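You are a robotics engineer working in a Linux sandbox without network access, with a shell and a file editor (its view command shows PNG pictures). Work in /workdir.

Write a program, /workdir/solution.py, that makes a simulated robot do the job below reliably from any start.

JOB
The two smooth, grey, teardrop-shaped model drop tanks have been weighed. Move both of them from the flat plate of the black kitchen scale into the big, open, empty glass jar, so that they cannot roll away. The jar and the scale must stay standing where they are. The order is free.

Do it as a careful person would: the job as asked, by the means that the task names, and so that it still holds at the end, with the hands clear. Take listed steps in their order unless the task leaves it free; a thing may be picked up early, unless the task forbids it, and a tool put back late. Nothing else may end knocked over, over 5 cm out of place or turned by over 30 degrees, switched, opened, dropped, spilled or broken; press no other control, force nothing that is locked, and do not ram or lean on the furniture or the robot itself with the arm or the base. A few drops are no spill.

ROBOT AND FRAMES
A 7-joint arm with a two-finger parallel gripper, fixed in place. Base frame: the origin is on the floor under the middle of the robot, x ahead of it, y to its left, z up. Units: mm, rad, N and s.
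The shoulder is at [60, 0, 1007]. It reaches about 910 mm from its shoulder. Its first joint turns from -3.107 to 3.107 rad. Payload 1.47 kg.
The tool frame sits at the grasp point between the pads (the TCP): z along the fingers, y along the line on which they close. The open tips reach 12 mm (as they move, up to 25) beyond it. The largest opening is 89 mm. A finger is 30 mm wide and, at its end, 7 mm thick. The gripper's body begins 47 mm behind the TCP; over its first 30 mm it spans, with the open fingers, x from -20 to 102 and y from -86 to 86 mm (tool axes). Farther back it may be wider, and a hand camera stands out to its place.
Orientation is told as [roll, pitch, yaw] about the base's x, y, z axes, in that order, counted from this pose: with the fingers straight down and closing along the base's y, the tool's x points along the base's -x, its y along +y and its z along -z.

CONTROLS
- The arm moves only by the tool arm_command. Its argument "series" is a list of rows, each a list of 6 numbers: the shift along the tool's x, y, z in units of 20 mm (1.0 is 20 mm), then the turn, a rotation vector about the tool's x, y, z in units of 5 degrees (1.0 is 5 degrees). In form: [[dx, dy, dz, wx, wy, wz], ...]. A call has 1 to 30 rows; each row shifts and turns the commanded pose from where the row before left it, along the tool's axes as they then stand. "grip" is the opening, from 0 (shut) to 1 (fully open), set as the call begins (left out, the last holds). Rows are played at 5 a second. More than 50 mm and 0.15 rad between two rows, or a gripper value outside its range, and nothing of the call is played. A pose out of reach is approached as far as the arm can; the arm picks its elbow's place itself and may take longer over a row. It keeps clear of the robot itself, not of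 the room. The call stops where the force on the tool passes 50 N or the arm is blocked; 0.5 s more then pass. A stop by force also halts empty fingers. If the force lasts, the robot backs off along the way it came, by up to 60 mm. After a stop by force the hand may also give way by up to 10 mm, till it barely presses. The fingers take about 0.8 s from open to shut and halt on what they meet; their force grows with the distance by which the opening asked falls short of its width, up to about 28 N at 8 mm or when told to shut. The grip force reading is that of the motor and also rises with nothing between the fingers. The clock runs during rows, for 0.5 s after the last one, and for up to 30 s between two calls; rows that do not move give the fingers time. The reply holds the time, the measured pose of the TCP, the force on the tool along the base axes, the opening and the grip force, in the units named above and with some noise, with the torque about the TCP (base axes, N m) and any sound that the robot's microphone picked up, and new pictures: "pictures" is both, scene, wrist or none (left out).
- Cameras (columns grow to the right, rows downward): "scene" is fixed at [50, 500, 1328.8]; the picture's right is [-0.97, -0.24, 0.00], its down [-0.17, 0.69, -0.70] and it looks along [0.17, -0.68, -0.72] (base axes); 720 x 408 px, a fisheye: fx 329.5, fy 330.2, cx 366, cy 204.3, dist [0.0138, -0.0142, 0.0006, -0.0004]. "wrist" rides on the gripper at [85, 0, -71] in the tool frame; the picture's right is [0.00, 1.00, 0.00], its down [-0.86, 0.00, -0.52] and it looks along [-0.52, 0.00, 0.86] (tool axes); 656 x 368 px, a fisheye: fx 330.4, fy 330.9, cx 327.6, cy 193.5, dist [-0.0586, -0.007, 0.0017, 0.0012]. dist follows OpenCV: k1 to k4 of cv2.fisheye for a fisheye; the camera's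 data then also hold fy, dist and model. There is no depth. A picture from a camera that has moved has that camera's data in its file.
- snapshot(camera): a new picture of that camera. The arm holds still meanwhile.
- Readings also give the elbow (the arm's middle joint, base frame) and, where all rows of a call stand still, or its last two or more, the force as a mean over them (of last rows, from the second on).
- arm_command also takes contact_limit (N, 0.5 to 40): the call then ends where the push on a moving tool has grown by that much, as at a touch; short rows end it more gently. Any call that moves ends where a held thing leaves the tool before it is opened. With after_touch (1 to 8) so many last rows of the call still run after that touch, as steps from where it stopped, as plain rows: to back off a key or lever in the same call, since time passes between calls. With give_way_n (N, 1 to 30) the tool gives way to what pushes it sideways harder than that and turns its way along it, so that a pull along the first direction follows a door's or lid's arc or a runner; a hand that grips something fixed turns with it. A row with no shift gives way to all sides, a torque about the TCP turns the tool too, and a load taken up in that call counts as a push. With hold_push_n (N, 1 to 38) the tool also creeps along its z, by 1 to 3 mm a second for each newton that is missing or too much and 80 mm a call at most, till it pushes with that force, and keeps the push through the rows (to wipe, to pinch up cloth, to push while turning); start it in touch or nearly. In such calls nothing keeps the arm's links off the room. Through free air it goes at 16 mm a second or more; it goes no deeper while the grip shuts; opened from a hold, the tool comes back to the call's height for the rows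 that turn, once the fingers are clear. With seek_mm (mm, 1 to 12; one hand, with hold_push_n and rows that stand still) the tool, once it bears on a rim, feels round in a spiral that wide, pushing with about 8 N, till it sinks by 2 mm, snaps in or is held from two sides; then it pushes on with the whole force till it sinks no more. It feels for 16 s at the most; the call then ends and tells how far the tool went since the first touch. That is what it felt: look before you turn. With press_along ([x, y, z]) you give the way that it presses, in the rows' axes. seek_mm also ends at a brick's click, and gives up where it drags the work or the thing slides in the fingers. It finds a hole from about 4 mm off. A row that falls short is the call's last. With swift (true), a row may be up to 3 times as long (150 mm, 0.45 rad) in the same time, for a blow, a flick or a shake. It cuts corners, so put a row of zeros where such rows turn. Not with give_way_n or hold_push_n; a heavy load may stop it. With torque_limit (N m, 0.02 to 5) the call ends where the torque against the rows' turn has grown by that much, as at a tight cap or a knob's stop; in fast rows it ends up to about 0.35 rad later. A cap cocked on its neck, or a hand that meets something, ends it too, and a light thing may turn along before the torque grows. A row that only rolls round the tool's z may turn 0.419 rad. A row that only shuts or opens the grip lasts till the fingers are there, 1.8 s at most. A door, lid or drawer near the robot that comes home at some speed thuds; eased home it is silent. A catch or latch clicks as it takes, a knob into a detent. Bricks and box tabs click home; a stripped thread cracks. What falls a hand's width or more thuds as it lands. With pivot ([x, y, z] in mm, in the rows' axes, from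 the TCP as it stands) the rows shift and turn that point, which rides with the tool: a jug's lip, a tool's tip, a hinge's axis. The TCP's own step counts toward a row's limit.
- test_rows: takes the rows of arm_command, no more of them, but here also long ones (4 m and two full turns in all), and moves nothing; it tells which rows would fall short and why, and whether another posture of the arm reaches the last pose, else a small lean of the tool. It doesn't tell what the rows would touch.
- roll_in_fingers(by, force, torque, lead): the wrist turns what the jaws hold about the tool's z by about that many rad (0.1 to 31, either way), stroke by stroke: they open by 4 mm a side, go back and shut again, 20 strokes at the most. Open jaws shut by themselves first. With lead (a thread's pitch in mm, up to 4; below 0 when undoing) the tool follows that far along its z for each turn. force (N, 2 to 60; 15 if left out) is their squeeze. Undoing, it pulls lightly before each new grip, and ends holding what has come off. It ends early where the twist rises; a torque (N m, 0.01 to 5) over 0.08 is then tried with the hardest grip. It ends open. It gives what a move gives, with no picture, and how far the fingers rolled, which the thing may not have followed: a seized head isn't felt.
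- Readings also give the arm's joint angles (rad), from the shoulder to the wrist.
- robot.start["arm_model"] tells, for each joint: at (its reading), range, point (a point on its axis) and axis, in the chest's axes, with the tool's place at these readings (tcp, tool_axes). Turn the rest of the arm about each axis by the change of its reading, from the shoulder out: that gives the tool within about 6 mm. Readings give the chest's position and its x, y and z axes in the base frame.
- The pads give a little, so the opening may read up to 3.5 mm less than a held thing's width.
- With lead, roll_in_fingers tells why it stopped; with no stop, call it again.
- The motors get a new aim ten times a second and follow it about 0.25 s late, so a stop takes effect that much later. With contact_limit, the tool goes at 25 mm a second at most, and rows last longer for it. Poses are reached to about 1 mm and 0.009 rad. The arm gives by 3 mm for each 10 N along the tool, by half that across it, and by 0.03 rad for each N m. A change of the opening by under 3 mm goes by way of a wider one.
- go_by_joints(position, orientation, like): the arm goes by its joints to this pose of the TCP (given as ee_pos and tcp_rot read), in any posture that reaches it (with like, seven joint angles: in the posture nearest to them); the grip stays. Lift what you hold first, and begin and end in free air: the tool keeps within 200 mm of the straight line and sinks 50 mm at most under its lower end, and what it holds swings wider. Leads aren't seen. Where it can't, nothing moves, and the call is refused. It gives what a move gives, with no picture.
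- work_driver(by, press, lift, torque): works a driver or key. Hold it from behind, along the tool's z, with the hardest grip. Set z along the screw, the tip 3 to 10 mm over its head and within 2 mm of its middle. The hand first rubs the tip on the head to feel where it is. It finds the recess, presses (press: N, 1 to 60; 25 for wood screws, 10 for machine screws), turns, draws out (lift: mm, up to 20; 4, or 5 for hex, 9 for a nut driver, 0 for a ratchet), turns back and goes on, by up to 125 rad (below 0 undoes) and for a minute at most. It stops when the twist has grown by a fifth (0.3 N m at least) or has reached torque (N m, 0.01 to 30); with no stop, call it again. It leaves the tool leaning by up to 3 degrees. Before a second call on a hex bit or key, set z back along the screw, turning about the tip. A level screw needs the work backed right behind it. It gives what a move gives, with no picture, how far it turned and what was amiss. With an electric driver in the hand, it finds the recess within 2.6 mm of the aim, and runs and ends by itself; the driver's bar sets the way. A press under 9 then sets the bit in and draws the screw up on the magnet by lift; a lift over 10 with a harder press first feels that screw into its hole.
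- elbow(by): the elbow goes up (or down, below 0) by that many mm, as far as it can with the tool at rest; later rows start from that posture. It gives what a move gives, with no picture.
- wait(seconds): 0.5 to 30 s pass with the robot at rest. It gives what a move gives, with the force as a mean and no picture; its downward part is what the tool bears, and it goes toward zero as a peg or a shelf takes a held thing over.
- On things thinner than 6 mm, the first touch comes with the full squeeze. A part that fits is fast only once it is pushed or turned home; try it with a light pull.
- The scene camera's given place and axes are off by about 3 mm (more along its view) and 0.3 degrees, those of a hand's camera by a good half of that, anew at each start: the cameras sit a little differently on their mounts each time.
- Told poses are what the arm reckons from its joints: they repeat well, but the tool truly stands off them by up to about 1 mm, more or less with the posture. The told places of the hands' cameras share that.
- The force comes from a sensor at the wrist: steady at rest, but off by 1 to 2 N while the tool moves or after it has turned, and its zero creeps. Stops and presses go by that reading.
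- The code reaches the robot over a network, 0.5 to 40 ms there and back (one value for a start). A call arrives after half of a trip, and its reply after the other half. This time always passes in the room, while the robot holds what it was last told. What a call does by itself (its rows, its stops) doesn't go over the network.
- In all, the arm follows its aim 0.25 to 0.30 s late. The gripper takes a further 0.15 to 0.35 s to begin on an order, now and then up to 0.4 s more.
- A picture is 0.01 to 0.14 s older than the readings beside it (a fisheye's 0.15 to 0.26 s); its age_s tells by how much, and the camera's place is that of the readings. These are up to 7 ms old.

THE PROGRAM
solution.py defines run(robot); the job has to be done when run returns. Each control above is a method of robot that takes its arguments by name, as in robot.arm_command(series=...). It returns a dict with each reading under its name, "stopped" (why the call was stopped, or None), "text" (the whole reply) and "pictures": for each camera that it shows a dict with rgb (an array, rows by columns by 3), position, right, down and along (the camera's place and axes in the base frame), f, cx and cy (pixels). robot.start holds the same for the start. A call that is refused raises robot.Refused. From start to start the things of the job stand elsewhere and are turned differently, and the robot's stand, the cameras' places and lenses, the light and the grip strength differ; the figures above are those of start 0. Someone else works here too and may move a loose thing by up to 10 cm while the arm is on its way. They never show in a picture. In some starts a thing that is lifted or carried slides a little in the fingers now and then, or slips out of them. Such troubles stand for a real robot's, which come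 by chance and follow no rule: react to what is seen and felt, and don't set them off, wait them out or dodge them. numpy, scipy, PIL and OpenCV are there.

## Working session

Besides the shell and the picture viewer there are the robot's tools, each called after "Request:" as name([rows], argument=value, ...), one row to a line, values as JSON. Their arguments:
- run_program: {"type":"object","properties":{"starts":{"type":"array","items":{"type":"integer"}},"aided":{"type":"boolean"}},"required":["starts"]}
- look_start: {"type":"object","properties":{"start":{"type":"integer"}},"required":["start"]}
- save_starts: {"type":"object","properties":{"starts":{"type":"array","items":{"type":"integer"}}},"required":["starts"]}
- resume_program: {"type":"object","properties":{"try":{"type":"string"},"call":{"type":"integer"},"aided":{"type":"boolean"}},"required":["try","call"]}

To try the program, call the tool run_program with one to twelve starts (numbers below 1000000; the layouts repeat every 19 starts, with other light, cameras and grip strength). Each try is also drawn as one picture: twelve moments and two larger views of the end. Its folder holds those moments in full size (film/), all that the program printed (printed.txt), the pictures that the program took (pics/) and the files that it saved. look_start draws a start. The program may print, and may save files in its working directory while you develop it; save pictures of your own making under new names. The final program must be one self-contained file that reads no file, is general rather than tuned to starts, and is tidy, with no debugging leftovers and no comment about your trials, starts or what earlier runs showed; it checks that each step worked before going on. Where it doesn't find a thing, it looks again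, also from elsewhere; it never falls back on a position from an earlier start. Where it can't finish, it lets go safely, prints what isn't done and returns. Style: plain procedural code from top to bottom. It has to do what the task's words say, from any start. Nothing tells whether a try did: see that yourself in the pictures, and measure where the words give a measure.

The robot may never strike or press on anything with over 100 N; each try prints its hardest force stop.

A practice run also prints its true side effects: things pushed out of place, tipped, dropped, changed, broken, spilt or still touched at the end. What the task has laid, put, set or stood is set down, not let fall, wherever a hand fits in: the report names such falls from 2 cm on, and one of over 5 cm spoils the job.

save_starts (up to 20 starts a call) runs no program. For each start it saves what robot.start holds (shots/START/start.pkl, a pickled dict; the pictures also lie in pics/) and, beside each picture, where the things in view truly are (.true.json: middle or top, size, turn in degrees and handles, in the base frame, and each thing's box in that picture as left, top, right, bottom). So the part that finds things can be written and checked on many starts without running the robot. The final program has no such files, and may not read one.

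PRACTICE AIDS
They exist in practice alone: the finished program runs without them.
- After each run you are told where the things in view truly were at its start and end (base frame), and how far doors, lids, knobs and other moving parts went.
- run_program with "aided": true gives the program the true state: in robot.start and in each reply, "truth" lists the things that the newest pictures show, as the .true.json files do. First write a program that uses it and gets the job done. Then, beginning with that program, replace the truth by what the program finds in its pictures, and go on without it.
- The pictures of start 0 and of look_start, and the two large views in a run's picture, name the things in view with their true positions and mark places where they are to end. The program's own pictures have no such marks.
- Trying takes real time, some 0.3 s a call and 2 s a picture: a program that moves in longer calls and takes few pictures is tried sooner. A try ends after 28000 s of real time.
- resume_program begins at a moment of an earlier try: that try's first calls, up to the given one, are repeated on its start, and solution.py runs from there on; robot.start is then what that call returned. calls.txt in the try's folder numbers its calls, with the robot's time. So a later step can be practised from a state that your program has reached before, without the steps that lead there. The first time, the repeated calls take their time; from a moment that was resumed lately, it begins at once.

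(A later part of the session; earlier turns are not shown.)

```bash
cd /workdir; cat dev/build.sh; cat dev/devtail.py; cat dev/p1_head.py dev/p2_geom.py
```

```text
cd /workdir/dev
if [ "$1" = final ]; then cat p[1-6]_*.py | grep -v '#DEV' > ../solution.py; else cat p[1-6]_*.py devtail.py > ../solution.py; fi
python3 -m py_compile ../solution.py; wc -l ../solution.py

DEBUG, SHOTS = [], []
_run = run
def run(robot):
    import pickle
    try:
        _run(robot)
    finally:
        pickle.dump((DEBUG, SHOTS), open("log.pkl", "wb"))
"""Move the two model drop tanks from the kitchen scale into the glass jar.

A tank is longer than the jar is wide. So it is taken by its tail with a
slanted hand, swung upright and stood in the jar on its nose. A tank whose tail
can't be taken that way is first turned round on the scale. All things are
found by fitting their outlines to the edges in the hand camera's pictures.
Lengths are in mm, in the base frame unless said otherwise.
"""
import itertools

import cv2
import numpy as np
from scipy.ndimage import gaussian_filter, map_coordinates
from scipy.spatial.transform import Rotation

UP = np.array([0.0, 0.0, 1.0])
TOOL_DOWN = np.diag([-1.0, 1.0, -1.0])
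SHOULDER = np.array([60.0, 0.0, 1007.0])

BENCH_Z = 740.0
PLATE_Z = BENCH_Z + 18.0
PLATE_HALF = np.array([85.0, 110.0])
DISPLAY_AT = np.array([0.0, -86.0, 0.0])  # in the scale's own axes
BUTTON_AT = np.array([55.0, -86.0, 0.0])

JAR_HEIGHT = 92.0
JAR_FLOOR = 4.0
JAR_RADIUS = 34.0
MOUTH_RADIUS = 26.5  # inside
BELLY_RADIUS = 31.0  # inside

# A tank's pose is (tip of its tail, unit axis toward its nose).
TANK_LENGTH = 102.5
TANK_RADIUS = 10.2
TANK_STATIONS = np.array([0, 10, 22, 34, 46, 56, 65, 74, 82, 89, 94, 98, 102.5])
TANK_RADII = np.array([0.4, 2.8, 5.4, 7.5, 9.1, 10, 10.2, 10, 9.1, 7.7, 6, 3.8, 0.5])
TANK_COUNT = 2

FULL_OPENING = 89.0
TAIL_BITE = 21.0  # how much of the tail lies between the pads
RELEASE = 8.0  # how far the fingers open in the jar's mouth
REACH = 628.0  # from the shoulder to the wrist joint, the elbow still a little bent
WIDEST_HEADING = np.radians(152)  # the hand's turn from facing outward that its last joint allows
TRAVEL_Z = BENCH_Z + 190.0
TOUCH = 3.0  # N


# ---------------------------------------------------------------- geometry

def unit(v):
    return v / np.maximum(np.linalg.norm(v, axis=-1, keepdims=True), 1e-9)


def level(angle):
    """Level unit vector(s) at this bearing."""
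    angle = np.asarray(angle, float)
    return np.stack([np.cos(angle), np.sin(angle), 0 * angle], -1)


def bearing(v):
    return np.arctan2(v[..., 1], v[..., 0])


def wrap(angle):
    return (angle + np.pi) % (2 * np.pi) - np.pi


def turn(rotation_vector):
    return Rotation.from_rotvec(rotation_vector).as_matrix()


def flat_distance(a, b):
    return np.linalg.norm((a - b)[..., :2], axis=-1)


def disc(radius, step):
    """Level grid of points within a radius of the origin."""
    line = step * np.arange(-(radius // step), radius // step + 1)
    points = np.stack(np.meshgrid(line, line, 0.0), -1).reshape(-1, 3)
    return points[np.linalg.norm(points, axis=1) <= radius]


def tank_radius(station):
    return np.interp(station, TANK_STATIONS, TANK_RADII)


def tank_middle(tank):
    return tank[0] + TANK_LENGTH / 2 * tank[1]


def gap_to_tank(points, tank):
    tail, axis = tank
    station = np.clip((points - tail) @ axis, 0, TANK_LENGTH)
    nearest = tail + station[..., None] * axis
    return np.linalg.norm(points - nearest, axis=-1) - tank_radius(station)


def gap_between_tanks(one, other):
    points = one[0][..., None, :] + TANK_STATIONS[:, None] * one[1][..., None, :]
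    return (gap_to_tank(points, other) - TANK_RADII).min(-1)


def beyond_plate(points, scale):
    """How far points lie outside the plate, seen from above (below 0: over it)."""
    middle, axes = scale
    return (np.abs(((points - middle) @ axes)[..., :2]) - PLATE_HALF).max(-1)


def fingertip_z(width):
    """How far the tips stand beyond the TCP: the fingers swing on 55 mm links."""
    return np.sqrt(55.0 ** 2 - (width / 2 - 9) ** 2) - 30


def finger_points(width):
    """Points on the fingers in the tool's axes: (finger, cross-section, point, 3)."""
    sections = []
    for side in (-1, 1):
        for back in (0, 4, 8, 12, 16, 20, 25, 30, 36, 40, 50, 70):
            thick = np.interp(back, [0, 36, 40, 50, 70], [7, 8, 17, 26, 42])
            sections.append([[x, side * (width / 2 + y), fingertip_z(width) - back]
                             for x in np.linspace(-15, 15, 5) for y in (0, thick)])
    return np.array(sections).reshape(2, -1, 10, 3)


def tool_pose(reply):
    axes = Rotation.from_euler("xyz", reply["tcp_rot"]).as_matrix() @ TOOL_DOWN
    return np.array(reply["ee_pos"], float), axes


def tool_axes(heading, tilt):
    """The camera's side of the hand faces the heading; tilt swings the fingers that way too."""
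    return turn(heading * UP) @ turn([0, -tilt, 0]) @ np.diag([1.0, -1.0, -1.0])


def raised(pose, by):
    return pose[0] + by * UP, pose[1]


def carried(held, pose):
    """Where a tank, given in the tool's axes, is at this pose of the tool."""
    return pose[0] + pose[1] @ held[0], pose[1] @ held[1]
```

```bash
cd /workdir; cat dev/p3_vision.py
```

```text
# ---------------------------------------------------------------- seeing

def project(view, points):
    """Pixels (column, row) of points in a fisheye picture."""
    q = (points - view["position"]) @ np.array([view["right"], view["down"], view["along"]]).T
    off_axis = np.hypot(q[..., 0], q[..., 1]) + 1e-9
    angle = np.arctan2(off_axis, q[..., 2])
    gain = angle * np.polyval([*view["dist"][::-1], 1], np.minimum(angle, 1.5) ** 2) / off_axis
    return np.stack([view["cx"] + view["f"] * gain * q[..., 0],
                     view["cy"] + view["fy"] * gain * q[..., 1]], -1)


def sample(image, pixels):
    return map_coordinates(image, [pixels[..., 1], pixels[..., 0]], order=1)


def edge_field(shade, seen, faintest):
    """Edges as complex numbers of twice their direction; faint and strong ones count alike."""
    smooth = cv2.GaussianBlur(shade, (0, 0), 1.1)
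    slope = (cv2.Scharr(smooth, -1, 1, 0) + 1j * cv2.Scharr(smooth, -1, 0, 1)) / 32
    crisp = cv2.morphologyEx(np.abs(slope), cv2.MORPH_TOPHAT, np.ones((5, 5))) ** 2  # no soft shadows
    strength = crisp / (cv2.dilate(crisp, np.ones((5, 5))) + faintest ** 2)
    return -seen * strength * np.exp(2j * np.angle(slope))


def blank_out(view, shapes):
    """The view without what these convex sets of points hide."""
    hidden = np.zeros(view["seen"].shape, np.uint8)
    for points in shapes:
        pixels = project(view, points.reshape(-1, 3)).astype(np.int32)
        cv2.fillConvexPoly(hidden, cv2.convexHull(pixels), 1)
    seen = view["seen"] * (1 - cv2.dilate(hidden, np.ones((15, 15))))
    edges = {}
    for kind, image, faintest in (("solid", "shade", 0.025), ("glass", "shade", 0.004), ("label", "yellow", 0.006)):
        edges[kind, "sharp"] = edge_field(view[image], seen, faintest)
        edges[kind, "soft"] = gaussian_filter(edges[kind, "sharp"], 2)
    return dict(view, seen=seen, edges=edges)


def make_view(reply, mount_error):
    """The hand camera's picture with its edges, the fingers and the lens's border left out."""
    view = dict(reply["pictures"]["wrist"])
    rgb = view["rgb"].astype(np.float32) + 10
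    view["shade"] = np.log(rgb.mean(2))
    view["yellow"] = np.log(rgb[..., :2].mean(2) / rgb[..., 2])
    rows, columns = np.indices(view["shade"].shape)
    in_lens = np.hypot(columns - view["cx"], rows - view["cy"]) < 0.98 * view["f"]
    view["seen"] = in_lens.astype(np.float32)
    position, axes = view["tool"] = tool_pose(reply)
    view["position"] = view["position"] + axes @ mount_error
    fingers = position + finger_points(reply["width"]) @ axes.T
    return blank_out(view, [*fingers[:, :9], *fingers[:, 8:]])


def edge_score(views, outline, field="sharp", kind="solid"):
    """How well outline(camera) -> (points, tangents, weights) lies on edges: 0 to 1."""
    total, count, whole = 0.0, 0.0, 0.0
    for view in views:
        points, tangents, weights = outline(view["position"])
        pixels = project(view, points)
        way = unit(project(view, points + 0.2 * tangents) - pixels) @ [1, -1j]
        total += (weights * (sample(view["edges"][kind, field], pixels) * way ** 2).real).sum(-1)
        count += (weights * sample(view["seen"], pixels)).sum(-1)
        whole += points.shape[-2]
    return total / np.maximum(count, 0.45 * whole)


def climb(score, start, steps):
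    """Maximise score(rows of parameters, field) near start. Returns (score, parameters)."""
    moves = np.array(list(itertools.product((0, -1, 1), repeat=len(start)))) * steps
    best = np.array(start, float)
    for field, size in (("soft", 1), ("sharp", 0.5), ("sharp", 0.25), ("sharp", 0.1)):
        for _ in range(6):
            scores = score(best + size * moves, field)
            best = best + size * moves[scores.argmax()]
            if scores.argmax() == 0:
                break
    return scores.max(), best


def find_mount_error(replies):
    """How far the camera sits off its told place, from where it shows the wide open fingers."""
    lines = np.array([[(15, 52.2, -25), (15, 52.2, -10)], [(15, 51.2, -5), (15, 51.2, 8)],
                      [(15, 50.2, 9.4), (15, 46.5, 9.4)], [(9, 44.4, 10.4), (-10, 44.4, 10.4)],
                      [(-15.1, 44.4, 4), (-15.1, 44.4, -12)]])
    lines = np.vstack([lines, lines * [1, -1, 1]])
    points = np.linspace(lines[:, 0], lines[:, 1], 10, axis=1).reshape(-1, 3)
    ways = np.repeat(unit(lines[:, 1] - lines[:, 0]), 10, 0)
    views = []
    for reply in replies:
        view = make_view(reply, np.zeros(3))
        position, axes = view["tool"]
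        view.update({name: view[name] @ axes for name in ("right", "down", "along")},
                    position=(view["position"] - position) @ axes, seen=np.ones_like(view["seen"]))
        views.append(blank_out(view, []))

    def score(rows, field):
        return edge_score(views, lambda camera: (points - rows[:, None], ways, 1.0), field)

    grid = np.array(list(itertools.product(np.arange(-7.5, 8, 1.5), repeat=3)))
    quality, error = climb(score, grid[score(grid, "soft").argmax()], [0.7] * 3)
    DEBUG.append(("mount", quality, error))  #DEV
    return error if quality > 0.4 else np.zeros(3)


def search_flat(views, middle, radius, shape, count):
    """The likeliest (x, y, bearing) of a flat closed outline in the level plane round middle."""
    step = 2.0
    line = np.arange(-radius, radius, step)
    grid = middle + np.stack(np.meshgrid(line, line, 0.0), -1)[:, :, 0]
    field, cover = 0.0, 0.0
    for view in views:
        pixels = project(view, grid)
        seen = cv2.erode(sample(view["seen"], pixels), np.ones((5, 5)))
        field += edge_field(sample(cv2.blur(view["shade"], (3, 3)), pixels), seen, 0.025)
        cover += seen
    field /= cover + 0.5
    corners = shape @ [1, 1j] / step
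    points, ways = (corners + np.roll(corners, 1)) / 2, corners - np.roll(corners, 1)
    half = int(np.abs(points).max()) + 3
    best, best_angle = np.zeros(field.shape), np.zeros(field.shape)
    for angle in np.radians(np.arange(0, 360, 4)):
        at = points * np.exp(1j * angle) + (half + 0.5) * (1 + 1j)
        stencil = np.zeros((2 * half + 1, 2 * half + 1), complex)
        stencil[at.imag.astype(int), at.real.astype(int)] = np.exp(2j * (np.angle(ways) + angle))
        match = cv2.filter2D(field.real, -1, stencil.real) + cv2.filter2D(field.imag, -1, stencil.imag)
        best_angle[match > best] = angle
        best = np.maximum(best, match)
    places = []
    for _ in range(count):
        peak = np.unravel_index(best.argmax(), best.shape)
        places.append([*grid[peak][:2], best_angle[peak]])
        best[flat_distance(grid, grid[peak]) < 18] = 0
    return places


def shade_at(views, points):
    """Median log brightness of the points that are seen; NaN if none is."""
    shades = []
    for view in views:
        pixels = project(view, points)
        shades.extend(sample(view["shade"], pixels)[sample(view["seen"], pixels) > 0.99])
    return np.median(shades) if shades else np.nan


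def find_scale(views, near, radius):
    """The scale as (middle of its plate, its axes), or None."""
    side = np.linspace(-1, 1, 20, endpoint=False)
    border = np.concatenate([(1 + 1j * side) * 1j ** k for k in range(4)])
    shape = np.column_stack([border.real, border.imag]) * PLATE_HALF
    rim = np.column_stack([shape, np.zeros(len(shape))])
    ways = unit(np.roll(rim, -1, 0) - rim)

    def score(rows, field):
        axes = turn(-rows[:, 2:] * UP)
        points = (rows * [1, 1, 0] + PLATE_Z * UP)[:, None] + rim @ axes
        return edge_score(views, lambda camera: (points, ways @ axes, 1.0), field)

    for place in search_flat(views, np.array([*near[:2], PLATE_Z]), radius, shape, 4):
        quality, (x, y, angle) = climb(score, place, [2, 2, 0.02])
        middle = np.array([x, y, PLATE_Z])
        axes = turn(angle * UP)
        plate, around = (shade_at(views, middle + k * rim @ axes.T) for k in (0.8, 1.25))
        if quality > 0.2 and around - plate > 0.5:
            ends = [shade_at(views, middle + k * axes @ DISPLAY_AT + disc(11, 2)) for k in (1, -1)]
            display, far_end = np.nan_to_num(ends, nan=plate + 0.3)
            return middle, axes if display > far_end else axes * [-1, -1, 1]
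    return None


def tank_outline(tails, axes, camera):
    """The silhouettes of tanks as the camera sees them."""
    stations = np.tile(np.linspace(5, 99, 24), 2)
    sides = np.repeat([-1, 1], len(stations) // 2)
    radii = tank_radius(stations)
    slopes = (tank_radius(stations + 2) - tank_radius(stations - 2)) / 4
    sight = tails - camera
    along = (sight * axes).sum(-1, keepdims=True)
    across = sight - along * axes
    cosines = (slopes * (along + stations) - radii) / (np.linalg.norm(across, axis=-1)[:, None] + 1e-6)
    weights = np.abs(cosines) < 1
    cosines = np.clip(cosines, -1, 1)
    away, axes = unit(across)[:, None], axes[:, None]
    outward = cosines[..., None] * away + (sides * np.sqrt(1 - cosines ** 2))[..., None] * np.cross(axes, away)
    points = tails[:, None] + stations[:, None] * axes + radii[:, None] * outward
    return points, unit(np.cross(outward - slopes[:, None] * axes, points - camera)), weights


def fit_tank(views, poses, start, steps):
    """Fit a tank whose poses(rows of parameters) -> (tails, axes), beginning at start."""
    def score(rows, field):
        return edge_score(views, lambda camera: tank_outline(*poses(rows), camera), field)

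    tails, axes = poses(climb(score, start, steps)[1][None])
    return tails[0], axes[0]


def is_grey(views, tank):
    """Whether the tank's body has the hue of the white bench and is darker, yet not black."""
    ratios = []
    for view in views:
        pixels = project(view, tank[0] + np.arange(20, 95, 3)[:, None] * tank[1])
        columns, rows = pixels[sample(view["seen"], pixels) > 0.99].astype(int).T
        low, high = np.percentile(view["shade"][view["seen"] > 0], [80, 96])
        bench = np.median(view["rgb"][(view["shade"] >= low) & (view["shade"] <= high)], 0)
        ratios.extend(np.log((view["rgb"][rows, columns] + 1.0) / (bench + 1.0)))
    if not ratios:
        return False
    colour = np.median(ratios, 0)
    DEBUG.append(("colour", colour))  #DEV
    return np.ptp(colour) < 0.3 and -1.5 < colour.mean() < 0


def tank_evidence(views, tank):
    """The edge score of the weaker parts of a tank's outline; one chance edge doesn't raise it."""
    def outline(camera):
        return [part[0].reshape(8, 6, *part.shape[2:])
                for part in tank_outline(tank[0][None], tank[1][None], camera)]

    return np.sort(edge_score(views, outline))[:5].mean()


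def distinct_tanks(views, candidates, least):
    """The well seen, grey candidates that don't overlap a better one."""
    tanks = []
    evidence = np.array([tank_evidence(views, tank) for tank in candidates])
    for index in np.argsort(-evidence):
        tank = candidates[index]
        if all(gap_between_tanks(tank, other) > -5 for other in tanks):
            DEBUG.append(("tank", evidence[index], tank_middle(tank)))  #DEV
            if evidence[index] > least and is_grey(views, tank):
                tanks.append(tank)
    return tanks


def find_lying_tanks(views, scale, near, radius):
    """The tanks that lie on the scale or on the bench round a place, the clearest first."""
    stations = np.linspace(0, TANK_LENGTH, 40)
    flank = np.column_stack([stations - TANK_LENGTH / 2, tank_radius(stations)])
    shape = np.vstack([flank, flank[::-1] * [1, -1]])
    fits = []
    for ground in (PLATE_Z, BENCH_Z):
        height = (ground + TANK_RADIUS) * UP

        def poses(rows):
            axes = level(rows[:, 2])
            return rows * [1, 1, 0] + height - TANK_LENGTH / 2 * axes, axes

        for x, y, angle in search_flat(views, near * [1, 1, 0] + height, radius, shape, 10):
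            reverse = [*([x, y, 0] + 18 * level(angle))[:2], angle + np.pi]
            for start in ([x, y, angle], reverse):
                tank = fit_tank(views, poses, start, [2, 2, 0.04])
                if (beyond_plate(tank[0] + 60 * tank[1], scale) < 3) == (ground == PLATE_Z):
                    fits.append(tank)
    return distinct_tanks(views, fits, 0.3)


def jar_outline(feet, camera):
    """The edges that glass jars standing at these places show to the camera."""
    sight = bearing(feet - camera)[:, None]
    distance = flat_distance(feet, camera)[:, None]
    arcs = [(28.0, JAR_HEIGHT, np.linspace(-np.pi, np.pi, 30, endpoint=False)),  # rim
            (33.3, 72.0, np.outer([-1, 1], np.linspace(0.9, 1.7, 6)).ravel()),  # shoulders
            (33.5, 2.0, np.pi + np.linspace(-1.4, 1.4, 22)),  # near side of the foot
            (29.0, JAR_FLOOR, np.linspace(-1.1, 1.1, 10))]  # far side of the floor
    points = [radius * level(sight + angles) + height * UP for radius, height, angles in arcs]
    tangents = [level(sight + angles + np.pi / 2) for _, _, angles in arcs]
    weights = [np.ones(part.shape[:2]) for part in points]
    graze = np.arccos(-JAR_RADIUS / np.maximum(distance, JAR_RADIUS))
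    wall_weight = np.clip(2 * (distance - JAR_RADIUS) / (camera[2] - BENCH_Z), 0, 2)
    for side in (-1, 1):
        wall = JAR_RADIUS * level(sight + side * graze) + np.linspace(6, 66, 10)[:, None] * UP
        points.append(wall)
        tangents.append(np.broadcast_to(UP, wall.shape))
        weights.append(np.broadcast_to(wall_weight, wall.shape[:2]))
    return feet[:, None] + np.hstack(points), np.hstack(tangents), np.hstack(weights)


def label_score(views, foot):
    """How well the outline of the jar's tape label shows, whichever way the jar is turned."""
    facing = np.radians(np.arange(0, 360, 4))[:, None]
    arc = facing + np.tile(np.linspace(-0.82, 0.82, 12), 2)
    ends = facing + np.repeat([-0.87, 0.87], 3)
    heights = np.concatenate([np.repeat([34, 56.5], 12), np.tile([38, 45, 52], 2)])
    points = foot + JAR_RADIUS * level(np.hstack([arc, ends])) + heights[:, None] * UP
    tangents = np.hstack([level(arc + np.pi / 2), np.broadcast_to(UP, (*ends.shape, 3))])
    return edge_score(views, lambda camera: (points, tangents, 1.0), kind="label").max()


def fit_jar(views, near, radius):
    """The best place for the jar's foot within a radius. Returns (score, foot)."""
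    def score(rows, field):
        feet = np.column_stack([rows, np.full(len(rows), BENCH_Z)])
        return edge_score(views, lambda camera: jar_outline(feet, camera), field, "glass")

    grid = (near + disc(radius, 5 if radius > 150 else 3))[:, :2]
    scores = np.concatenate([score(grid[i:i + 1000], "soft") for i in range(0, len(grid), 1000)])
    fits = []
    while len(fits) < 8 and scores.max() > -1:
        peak = grid[scores.argmax()]
        quality, (x, y) = climb(score, peak, [2, 2])
        foot = np.array([x, y, BENCH_Z])
        fits.append((quality + 0.4 * label_score(views, foot), foot))
        scores[flat_distance(grid, peak) < 10] = -1
    q, f = max(fits, key=lambda fit: fit[0])  #DEV
    DEBUG.append(("jar", q, max([0] + [q for q, p in fits if flat_distance(p, f) > 15]), f[:2]))  #DEV
    return max(fits, key=lambda fit: fit[0])


def find_standing_tanks(views, jar):
    """The tanks that stand in the jar, on their noses or on their tails."""
    grid = np.array([[*low[:2], *high[:2], JAR_FLOOR] for low in disc(27, 4.5) for high in disc(25, 4.5)])
    fits = []
    for on_nose in (True, False):
        def poses(rows):
            low = jar + rows[:, [0, 1, 4]]
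            upward = unit(jar + rows[:, 2:] * [1, 1, 0] + JAR_HEIGHT * UP - low)
            return (low + TANK_LENGTH * upward, -upward) if on_nose else (low, upward)

        scores = edge_score(views, lambda camera: tank_outline(*poses(grid), camera), "soft")
        for _ in range(14 if on_nose else 4):
            peak = grid[scores.argmax()]
            fits.append(fit_tank(views, poses, peak, [2, 2, 2, 2, 1.5]))
            scores[np.linalg.norm(grid - peak, axis=1) < 16] = -1
    fits = [tank for tank in fits if flat_distance(tank_middle(tank), jar) < MOUTH_RADIUS]
    return distinct_tanks(views, fits, 0.15)[:TANK_COUNT]


def find_held_tank(view, width):
    """The pose, in the tool's axes, of a tank held by its tail."""
    position, axes = view["tool"]
    bite = np.interp(width / 2 + 0.7, TANK_RADII[:7], TANK_STATIONS[:7])

    def poses(rows):
        slant, skew, station, x = rows.T
        ways = unit(np.column_stack([np.cos(slant), skew, np.sin(slant)]))
        tails = np.outer(x, [1, 0, 0]) + fingertip_z(width) * UP - station[:, None] * ways
        return position + tails @ axes.T, ways @ axes.T

    grid = np.array(list(itertools.product(np.radians(np.arange(0, 120, 3)), np.linspace(-0.15, 0.15, 11),
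                                           bite + np.arange(-6, 7, 3), np.arange(-12, 13, 4))))
    scores = edge_score([view], lambda camera: tank_outline(*poses(grid), camera), "soft")
    tail, axis = fit_tank([view], poses, grid[scores.argmax()], [0.03, 0.015, 1, 2])
    DEBUG.append(("held", tank_evidence([view], (tail, axis)), grid[scores.argmax()], bite))  #DEV
    return (tail - position) @ axes, axis @ axes


def without_held_tank(view, held):
    """The view without what the tank in the hand hides."""
    tail, axis = carried(held, view["tool"])
    outline = tank_outline(tail[None], axis[None], view["position"])[0]
    return blank_out(view, [np.vstack([outline[0], tail + TANK_LENGTH * axis])])
```

```bash
cd /workdir; cat dev/p4_plan.py dev/p5_move.py
```

```text
# ---------------------------------------------------------------- planning

def heading_and_lean(pose):
    """Split the tool's turn into a heading, counted from outward, and the lean that remains."""
    whole = pose[1] @ tool_axes(0, 0).T
    _, _, z, w = Rotation.from_matrix(whole).as_quat()
    twist = 2 * np.arctan2(z, w)
    lean = Rotation.from_matrix(turn(-twist * UP) @ whole).as_rotvec()
    return wrap(twist - bearing(pose[0] - SHOULDER) - 0.3) + 0.3, lean


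def stretch(pose):
    """How far from the shoulder the wrist joint has to be; it sits 76 mm off the tool's axis."""
    arm = (pose[0] - SHOULDER) @ pose[1] - [0, 0, 247]
    return np.hypot(np.hypot(arm[0], arm[1]) - 76, arm[2])


def reachable(pose, spare=0.0):
    return stretch(pose) < REACH - spare and abs(heading_and_lean(pose)[0]) < WIDEST_HEADING


def drawn_in(pose):
    """The pose, moved toward the robot as far as it takes to reach it."""
    position, axes = pose
    for _ in range(60):
        if stretch((position, axes)) > REACH:
            position = position - 5 * level(bearing(position - SHOULDER))
    return position, axes


def hand_clearance(pose, opening, scene, other_tanks):
    """The least room that the hand has on coming straight down to a pose and closing there."""
    position, axes = pose
    fingers = np.vstack([finger_points(width).reshape(-1, 3) for width in (opening, opening - 14)])
    body = np.mgrid[-20:21:20, -65:66:26, -77:-46:30].reshape(3, -1).T
    camera = np.mgrid[40:103:31, -30:31:30, -90:-46:43].reshape(3, -1).T
    shank = np.mgrid[-45:46:45, -55:56:22, -200:-79:30].reshape(3, -1).T
    wrist = disc(120, 30) - 240 * UP
    points = position + np.vstack([fingers, body, camera, shank, wrist]) @ axes.T
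    heights = points[:, 2]
    middle, scale_axes = scene["scale"]
    gaps = [np.maximum(flat_distance(points, scene["jar"]) - JAR_RADIUS - 5, heights - BENCH_Z - 115),
            np.where(heights < PLATE_Z + 4.5, flat_distance(points, middle + scale_axes @ BUTTON_AT) - 16, 99),
            np.where(heights < PLATE_Z + 1, beyond_plate(points, scene["scale"]) - 4, 99)]
    for tank in other_tanks:
        gaps.append(gap_to_tank(np.maximum(points, [-np.inf, -np.inf, tank[0][2]]), tank) - 1)
    return np.min(gaps)


def grip_pose(tank, grip):
    """The tool's pose for a grip on a lying tank, the fingers' lowest corner just off the ground."""
    tail, axis = tank
    tilt, roll = np.radians(grip["tilt"]), np.radians(grip["roll"])
    depth = TANK_RADIUS - 1.5 - (grip["opening"] / 2 + 7) * abs(np.sin(roll))
    if grip["by_tail"]:
        station = TAIL_BITE - depth / np.tan(tilt)
    else:
        station = 63 - grip["way"] * 15 * (1 - grip["tilt"] / 45)
    axes = turn(roll * axis) @ tool_axes(bearing(grip["way"] * axis), tilt)
    over_corner = np.array([-15 + depth * np.sin(tilt), 0, 25 - depth * np.cos(tilt)])
    return tail + station * axis - axes @ over_corner, axes


def plan_grip(tank, by_tail, scene, other_tanks, spare=0.0):
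    """The best grip on the tail (for the jar) or on the belly (to turn the tank round), or None."""
    if by_tail:
        choices = itertools.product((0,), (30, 22), (50, 42, 35), (1,))
    else:
        choices = itertools.product((0, 7, -7, 14, -14), (38, 29), (0, 12, 24, 36), (1, -1))
    best, least = None, 0.0
    for roll, opening, tilt, way in choices:
        grip = {"by_tail": by_tail, "roll": roll, "opening": opening, "tilt": tilt, "way": way}
        pose = grip_pose(tank, grip)
        if reachable(pose, spare) and reachable(raised(pose, 45), spare):
            room = hand_clearance(pose, opening, scene, other_tanks) - spare / 2
            if room > 3:
                return grip
            if room > least:
                best, least = grip, room
    return best


def plan_lay_down(held, pose, scene, other_tanks):
    """A pose that lays the held tank on a free part of the plate, its tail easy to take."""
    axis = pose[1] @ held[1]
    droop = np.clip(np.arcsin(axis[2]), -0.2, 0.2)
    levelled = turn(droop * unit(np.cross(UP, axis))) @ pose[1]
    body = held[0] + TANK_STATIONS[:, None] * held[1]
    lowest = min((body @ levelled[2] - TANK_RADII).min(), (finger_points(32) @ levelled[2]).min() - 1.2)
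    middle, scale_axes = scene["scale"]
    options = []
    for x, y, angle in itertools.product(range(-45, 46, 15), range(-60, 61, 15), range(0, 360, 15)):
        axes = turn(np.radians(angle) * UP) @ levelled
        position = middle + scale_axes @ [x, y, 0] - axes @ (held[0] + 60 * held[1])
        goal = np.array([*position[:2], PLATE_Z - lowest]), axes
        tank = carried(held, goal)
        gaps = [gap_between_tanks(tank, other) for other in other_tanks]
        if min([gap_to_tank(middle + scale_axes @ BUTTON_AT, tank), *gaps]) > 22 and reachable(raised(goal, 45)):
            off_outward = abs(wrap(bearing(tank[1]) - bearing(position - SHOULDER)))
            swing = abs(heading_and_lean(goal)[0] - heading_and_lean(pose)[0])
            cost = 60 * max(off_outward, 1.0) + 20 * swing + 0.5 * np.hypot(x, y) + 0.3 * stretch(goal)
            options.append((cost, goal, tank))
    options.sort(key=lambda option: option[0])
    free = [(goal, tank) for _, goal, tank in options if hand_clearance(goal, 36, scene, other_tanks) > 5]
    for goal, (tail, axis) in free:
        lying = np.array([*tail[:2], PLATE_Z + TANK_RADIUS]), level(bearing(axis))
        if plan_grip(lying, True, scene, other_tanks, spare=15):
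            return goal
    return min((goal for goal, _ in free), key=stretch, default=None)


def plan_insertion(held, width, scene, heading_now, tried):
    """The pose at which to let go in the jar: as low as leaves room all round. None if there is none."""
    jar, inside = scene["jar"], scene["inside"]
    slant = np.arctan2(held[1][2], held[1][0])
    fingers = finger_points(width + RELEASE).reshape(-1, 3)
    stations = np.arange(2.5, TANK_LENGTH + 1, 5)
    swept = np.where(stations < 78, TANK_RADIUS + 1, tank_radius(stations))

    def lay_out(rows, heading):
        """Rows hold the tank's place in the mouth, its lean and its height over the jar's floor."""
        axes = turn(np.column_stack([rows[:, 2:4], 0 * rows[:, 0]])) @ tool_axes(heading, slant - np.pi / 2)
        ways = axes @ held[1]
        in_mouth = jar + rows[:, :3] * [1, 1, 0] + JAR_HEIGHT * UP
        noses = in_mouth + ways * ((JAR_FLOOR + np.abs(rows[:, 4]) - JAR_HEIGHT) / ways[:, 2])[:, None]
        tails = noses - TANK_LENGTH * ways
        positions = tails - axes @ held[0]
        hand = positions[:, None] + fingers @ axes.transpose(0, 2, 1)
        body = tails[:, None] + stations[:, None] * ways[:, None]
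        inward, above = MOUTH_RADIUS - flat_distance(hand, jar), hand[..., 2] - BENCH_Z - JAR_HEIGHT
        off_rim = np.where((inward > 0) & (above > 0), np.hypot(inward, above), np.maximum(inward, above))
        wall = np.interp(body[..., 2] - BENCH_Z, [70, 80], [BELLY_RADIUS, MOUTH_RADIUS])
        room = np.minimum(off_rim.min(1), (wall - flat_distance(body, jar) - swept).min(1))
        cost = np.abs(rows[:, 4]) + 1.5 * np.maximum(4.5 - room, 0) ** 2 + 5 * np.hypot(*ways.T[:2])
        for other in inside:
            cost += 0.1 * np.maximum(4 - (gap_to_tank(body, other) - swept).min(1), 0) ** 2
            cost += 0.3 * np.maximum(6 - gap_to_tank(hand, other).min(1), 0) ** 2
        if not inside:  # the first tank is to lean on the near wall and leave the rest free
            cost += 100 * np.abs(ways @ level(heading) - 0.05)
        return cost, room, positions, axes

    options = []
    for degrees in (-145, -125, -105, -85, -65, 65, 85, 105, 125, 145):
        heading = bearing(jar - SHOULDER) + np.radians(degrees)
        start = [*(-10 * level(heading))[:2], 0, 0, 5]
        _, best = climb(lambda rows, _: -lay_out(rows, heading)[0], start, [2, 2, 0.04, 0.04, 2])
        cost, room, position, axes = (part[0] for part in lay_out(best[None], heading))
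        above = position - 110 * axes @ held[1], axes
        if room > 1.5 and abs(best[4]) < 13 and reachable((position, axes)) and reachable(above):
            cost += 0.5 * abs(np.radians(degrees) - heading_now)
            cost += 20 * sum(axes[:, 0] @ earlier[1][:, 0] > 0.9 for earlier in tried)
            options.append((cost, (position, axes)))
            DEBUG.append(("option", degrees, cost, room, best))  #DEV
    return min(options, key=lambda option: option[0])[1] if options else None


# ---------------------------------------------------------------- moving
# arm is a dict of the robot, its newest reply and the hand camera's mount error.

def rows_between(start, goal, step):
    """Rows along a straight line; the hand turns the way round that its last joint allows."""
    (heading, lean), (goal_heading, goal_lean) = heading_and_lean(start), heading_and_lean(goal)
    heading += bearing(start[0] - SHOULDER)
    goal_heading += bearing(goal[0] - SHOULDER)
    angle = np.hypot(goal_heading - heading, np.linalg.norm(goal_lean - lean))
    count = int(max(np.linalg.norm(goal[0] - start[0]) / step, angle / 0.11)) + 1
    shift = (goal[0] - start[0]) / count
    rows, axes = [], start[1]
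    for share in np.arange(1, count + 1) / count:
        following = (turn((heading + share * (goal_heading - heading)) * UP)
                     @ turn(lean + share * (goal_lean - lean)) @ tool_axes(0, 0))
        spin = Rotation.from_matrix(axes.T @ following).as_rotvec(degrees=True)
        rows.append(np.concatenate([shift @ axes / 20, spin / 5]).tolist())
        axes = following
    return rows


def where(arm):
    return tool_pose(arm["reply"])


def short_of(arm, goal):
    """How far the tool is from a pose; a turn counts as it moves a point 100 mm out."""
    position, axes = where(arm)
    return max(np.linalg.norm(position - goal[0]), 100 * Rotation.from_matrix(axes.T @ goal[1]).magnitude())


def move(arm, goal, step=30.0, **options):
    """Go straight to a pose. Tells whether the tool got there."""
    rows = rows_between(where(arm), goal, step)
    for first in range(0, len(rows), 30):
        arm["reply"] = arm["robot"].arm_command(series=rows[first:first + 30], **options)
        if arm["reply"]["stopped"]:
            DEBUG.append(("STOP", arm["reply"]["clock"], arm["reply"]["stopped"][:110], short_of(arm, goal), arm["reply"]["joint angles"]))  #DEV
            break
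    DEBUG.append(("move", arm["reply"]["clock"], where(arm)[0], short_of(arm, goal), np.array(arm["reply"]["joint angles"]), arm["reply"]["width"]))  #DEV
    return short_of(arm, goal) < 4


def feel_to(arm, goal):
    """Go slowly to a pose and stop at a touch."""
    return move(arm, goal, step=4.0, contact_limit=TOUCH)


def rise(arm):
    position, axes = where(arm)
    if position[2] < TRAVEL_Z - 5:
        move(arm, drawn_in((np.array([*position[:2], TRAVEL_Z]), axes)), step=20.0)


def travel(arm, goal):
    """Go to a pose high above the bench, in another posture of the arm if need be."""
    rise(arm)
    if move(arm, goal) or move(arm, goal):
        return True
    orientation = Rotation.from_matrix(goal[1] @ TOOL_DOWN.T).as_euler("xyz")
    try:
        arm["reply"] = arm["robot"].go_by_joints(position=goal[0].tolist(), orientation=orientation.tolist())
        DEBUG.append(("JOINTS", arm["reply"]["joint angles"]))  #DEV
    except arm["robot"].Refused:
        DEBUG.append(("REFUSED",))  #DEV
        return False
    return short_of(arm, goal) < 4


def come_down_to(arm, goal):
    """Travel to above a pose and sink to it."""
    above = drawn_in(raised(goal, max(TRAVEL_Z - goal[0][2], 0)))
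    return travel(arm, above) and move(arm, goal, step=15.0)


def set_opening(arm, width):
    arm["reply"] = arm["robot"].arm_command(series=[[0.0] * 6] * 3, grip=float(min(width / FULL_OPENING, 1)))


def holds_something(arm):
    return arm["reply"]["width"] > 2.5 and arm["reply"]["grip_force"] > 5


def take_picture(arm):
    arm["reply"] = arm["robot"].arm_command(series=[[0.0] * 6], pictures="wrist")
    SHOTS.append((len(DEBUG), arm["reply"])); DEBUG.append(("pic", len(SHOTS) - 1))  #DEV
    return arm["reply"]


def look(arm):
    return make_view(take_picture(arm), arm["mount_error"])


def overhead_pose(spot, height):
    """The pose in which the camera looks straight down on a spot from this far over the bench."""
    outward = bearing(spot - SHOULDER)
    position = np.array([*spot[:2], BENCH_Z + height - 104]) - 37 * level(outward)
    return drawn_in((position, tool_axes(outward, np.radians(31))))


def look_down_on(arm, spot, height):
    travel(arm, overhead_pose(spot, height))
    return look(arm)
```

```bash
cd /workdir; cat dev/p6_job.py; cat dev/lib.py dev/t6.py dev/mont.py; ls runs
```

```text
# ---------------------------------------------------------------- the job
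# scene is a dict of what was last seen: the scale, the jar's foot and the tanks inside it.

def around_robot(degrees, radius):
    return SHOULDER + radius * level(np.radians(degrees))


def survey(arm, scene):
    """Look over the bench, farther and farther round, till the scale and the jar are found."""
    set_opening(arm, FULL_OPENING)
    for degrees, radius in ((45, 570), (45, 430), (45, 700), (80, 570), (10, 570), (-30, 570)):
        replies = []
        for aside in (20, 0, -20):
            travel(arm, overhead_pose(around_robot(degrees + aside, radius), 375))
            replies.append(take_picture(arm))
        if not arm["mount_error"].any():
            arm["mount_error"] = find_mount_error(replies)
        views = [make_view(reply, arm["mount_error"]) for reply in replies]
        scene["scale"] = find_scale(views, around_robot(degrees, radius), 420) or scene["scale"]
        quality, jar = fit_jar(views, around_robot(degrees, radius), 380)
        if quality > 0.28:
            scene["jar"] = jar
        if scene["scale"] is not None and scene["jar"] is not None:
            return True
    return False


def clear_of_jar(tanks, jar):
    """Seen from the side, a tank in the jar can look like one that lies behind it."""
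    return [tank for tank in tanks if gap_to_tank(np.array([*jar[:2], tank[0][2]]), tank) > JAR_RADIUS - 6]


def search_scale(arm, scene):
    """The tanks on and near the scale."""
    middle = scene["scale"][0]
    sideways = level(bearing(middle - SHOULDER) + np.pi / 2)
    views = [look_down_on(arm, middle + aside * sideways, 295) for aside in (45, -45)]
    scene["scale"] = find_scale(views, middle, 280) or scene["scale"]
    return clear_of_jar(find_lying_tanks(views, scene["scale"], scene["scale"][0], 240), scene["jar"])


def search_bench(arm, scene):
    """Look for a stray tank, round the jar first and then all over the bench."""
    spots = [around_robot(degrees, radius) for radius, order in ((500, 1), (720, -1))
             for degrees in (80, 62, 45, 28, 10)[::order]]
    for spot in [scene["jar"], *spots]:
        view = look_down_on(arm, spot, 300)
        tanks = clear_of_jar(find_lying_tanks([view], scene["scale"], spot, 240), scene["jar"])
        if tanks:
            return tanks
    return []


def inspect_jar(arm, scene, heading):
    """Look at the jar from two sides and note its place and contents. Tells whether it was there."""
    for _ in range(3):
        axes = tool_axes(bearing(scene["jar"] - SHOULDER) + heading, np.radians(-10))
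        views = []
        for aside in (-75, 75):
            travel(arm, drawn_in((scene["jar"] + 230 * UP + axes @ [35, aside, 0], axes)))
            view = look(arm)
            if holds_something(arm):
                view = without_held_tank(view, find_held_tank(view, arm["reply"]["width"]))
            views.append(view)
        quality, jar = fit_jar(views, scene["jar"], 140)
        if quality < 0.25:
            heading = -heading
            continue
        shift, scene["jar"] = flat_distance(jar, scene["jar"]), jar
        if shift < 25:
            scene["inside"] = find_standing_tanks(views, jar)
            DEBUG.append(("inside", [tank_middle(t) for t in scene["inside"]]))  #DEV
            return True
    return False


def nearer_side(arm):
    """The heading for looking at the jar that takes the smaller turn of the hand."""
    return np.copysign(np.radians(115), heading_and_lean(where(arm))[0])


def pick_up(arm, tank, grip, scene):
    """Take a lying tank and lift it a little. Returns its pose in the tool's axes, or None."""
    set_opening(arm, grip["opening"])
    if not come_down_to(arm, raised(grip_pose(tank, grip), 45)):
        return None
    tanks = find_lying_tanks([look(arm)], scene["scale"], tank_middle(tank), 140)
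    tanks.sort(key=lambda other: flat_distance(other[0], tank[0]))
    if not tanks or flat_distance(tanks[0][0], tank[0]) > 10 or tanks[0][1] @ tank[1] < 0.98:
        print("The tank is no longer where it was; looking again.")
        return None
    tank, pose = tanks[0], grip_pose(tanks[0], grip)
    move(arm, raised(pose, 28), step=8.0)
    if feel_to(arm, pose):
        set_opening(arm, 0)
        position, axes = where(arm)
        narrowest, widest = (6, 13) if grip["by_tail"] else (15, 26)
        if narrowest < arm["reply"]["width"] < widest:
            move(arm, raised(pose, 45), step=8.0)
            return ((tank[0] - position) @ axes, tank[1] @ axes) if holds_something(arm) else None
        set_opening(arm, grip["opening"])
    print("The fingers didn't get a proper hold; looking again.")
    move(arm, raised(where(arm), 45), step=8.0)
    return None


def lay_on_scale(arm, held, scene, other_tanks, picked_at):
    """Lay the held tank down so that its tail can be taken, or else back where it was."""
    goal = plan_lay_down(held, picked_at, scene, other_tanks) or picked_at
    above = raised(goal, 45)
    way = np.linspace(where(arm)[0], above[0], 20)
    if flat_distance(way, scene["jar"]).min() > 150 and abs(way[0, 2] - way[-1, 2]) < 10:
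        move(arm, above, step=15.0)
    if holds_something(arm) and (short_of(arm, above) < 4 or come_down_to(arm, above)):
        feel_to(arm, goal)
    elif holds_something(arm) and come_down_to(arm, raised(picked_at, 45)):
        feel_to(arm, picked_at)
    set_opening(arm, arm["reply"]["width"] + 14)
    move(arm, raised(where(arm), 45), step=8.0)


def jar_still_there(view, held, jar):
    views = [without_held_tank(view, held)]
    here, foot = fit_jar(views, jar, 2)
    anywhere, _ = fit_jar(views, jar, 110)
    return flat_distance(foot, jar) < 7 and here > max(0.12, 0.75 * anywhere)


def lower_into_jar(arm, held, goal, scene):
    """Slide the tank down its own axis, watching it and the jar. Tells whether it may be let go."""
    way, width = goal[1] @ held[1], arm["reply"]["width"]
    for back in (70, 35, 0):
        stage = goal[0] - back * way, goal[1]
        if not feel_to(arm, stage) and short_of(arm, goal) > 8:
            print("Something is in the way at the jar; looking again.")
            return False
        view = look(arm)
        if abs(arm["reply"]["width"] - width) > 1.3:
            print("The tank has slid in the fingers; looking again.")
            return False
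        if not jar_still_there(view, held, scene["jar"]):
            print("The jar isn't seen where it was; looking again.")
            return False
    return True


def stand_in_jar(arm, scene):
    """Stand the tank, held by its tail, in the jar. If that fails it stays in the hand."""
    tried = []
    for _ in range(5):
        if not holds_something(arm) or not inspect_jar(arm, scene, nearer_side(arm)):
            return
        view = look(arm)
        if not holds_something(arm):
            return
        width = arm["reply"]["width"]
        held = find_held_tank(view, width)
        DEBUG.append(("heldat", tank_middle(carried(held, where(arm))), np.degrees(np.arctan2(held[1][2], held[1][0]))))  #DEV
        goal = plan_insertion(held, width, scene, heading_and_lean(where(arm))[0], tried)
        if goal is None:
            return
        tried.append(goal)
        above = goal[0] - 115 * goal[1] @ held[1], goal[1]
        if not travel(arm, above):
            continue
        if lower_into_jar(arm, held, goal, scene):
            set_opening(arm, arm["reply"]["width"] + RELEASE)
            take_picture(arm)  #DEV
        move(arm, above, step=6.0)


def choose_grip(tanks, scene, tails_allowed):
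    """Of the lying tanks, one that can be taken: (tank, grip, the other tanks), or None."""
    for by_tail in (tails_allowed, not tails_allowed):
        for tank in tanks:
            others = [other for other in tanks if other is not tank]
            grip = plan_grip(tank, by_tail, scene, others)
            if grip:
                return tank, grip, others
    return None


def move_tanks(arm):
    """Do the job. Returns what isn't done, or None."""
    scene = {"scale": None, "jar": None, "inside": []}
    if not survey(arm, scene):
        return "the scale and the jar weren't both found, so no tank was moved"
    misses = 0
    for _ in range(14):
        rise(arm)
        set_opening(arm, FULL_OPENING)
        tanks = search_scale(arm, scene)
        if not tanks and len(scene["inside"]) < TANK_COUNT:
            for degrees in (115, 60, -115):
                if inspect_jar(arm, scene, np.radians(degrees)) and len(scene["inside"]) == TANK_COUNT:
                    break
            else:
                tanks = search_bench(arm, scene)
        if not tanks:
            break
        choice = choose_grip(tanks, scene, misses % 3 < 2)
        if choice is None:
            return "a tank lies where the hand can't take it safely"
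        tank, grip, others = choice
        DEBUG.append(("grip", tank_middle(tank), grip))  #DEV
        held = pick_up(arm, tank, grip, scene)
        misses = misses + 1 if held is None else 0
        if held is None:
            continue
        picked_at = raised(where(arm), -45)
        if grip["by_tail"]:
            stand_in_jar(arm, scene)
            if holds_something(arm):
                held = find_held_tank(look(arm), arm["reply"]["width"])
        if holds_something(arm):
            lay_on_scale(arm, held, scene, others, picked_at)
        if grip["by_tail"] and not inspect_jar(arm, scene, nearer_side(arm)):
            scene["jar"] = None
            if not survey(arm, scene):
                return "the jar is no longer to be found"
    if len(scene["inside"]) < TANK_COUNT:
        return f"only {len(scene['inside'])} of the {TANK_COUNT} tanks can be seen in the jar"
    return None


def run(robot):
    arm = {"robot": robot, "reply": robot.start, "mount_error": np.zeros(3)}
    undone = move_tanks(arm)
    rise(arm)
    print(f"Not done: {undone}." if undone else "Both tanks stand in the jar.")
import pickle,glob,time,os
DEBUG=[]
for f in ('p1_head','p2_geom','p3_vision','p4_plan'):
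    if os.path.exists(f'/workdir/dev/{f}.py'): exec(open(f'/workdir/dev/{f}.py').read())
from mont import mont
np.set_printoptions(precision=1,suppress=True,linewidth=200)
def true(r,name): return [t for t in r['truth'] if t['name']==name]
from lib import *
np.set_printoptions(precision=2)
S=pickle.load(open('../runs/003_start0/shots.pkl','rb'))
S1=pickle.load(open('../shots/0/start.pkl','rb')); me=find_mount_error([S1]); print(DEBUG)
for i in (3,4,11,12):
    r=S[i][1]; v=make_view(r,me); t0=time.time(); h=find_held_tank(v,r['width']); print(DEBUG[-1],np.degrees(np.arctan2(h[1][2],h[1][0])),tank_middle(carried(h,v['tool'])),[t['centre'] for t in true(r,'model drop tank')],time.time()-t0)
jar=np.array([374,490,740.]); th=np.radians(50); a=np.array([np.cos(th),0,np.sin(th)]); h=(np.array([-15+8.7/np.sin(th),0,25])-21*a,a)
DEBUG.clear(); t0=time.time(); g=plan_insertion(h,9,dict(jar=jar,inside=[]),2,[]); print(DEBUG[-1],time.time()-t0)
t=carried(h,g); n=t[0]+102.5*t[1]; n[2]=744; top=jar+92*UP+23*level(bearing(t[0]-jar)); ax=unit(n-top)
DEBUG.clear(); g=plan_insertion(h,9,dict(jar=jar,inside=[(n-102.5*ax,ax)]),2,[])
for d in DEBUG: print(d[1],round(d[2],1),round(d[3],1),d[4])
import sys,cv2,numpy as np
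def mont(ims,cols,out):
    h=max(i.shape[0] for i in ims); w=max(i.shape[1] for i in ims)
    ims=[cv2.copyMakeBorder(i,0,h-i.shape[0],0,w-i.shape[1],0) for i in ims]
    while len(ims)%cols: ims.append(ims[0]*0)
    cv2.imwrite(out,np.vstack([np.hstack(ims[i:i+cols]) for i in range(0,len(ims),cols)])[...,::-1])
002_start0
003_start0
004_start1
004_start10
004_start11
004_start12
004_start14
004_start17
004_start18
004_start3
004_start5
004_start6
004_start7
004_start9
```

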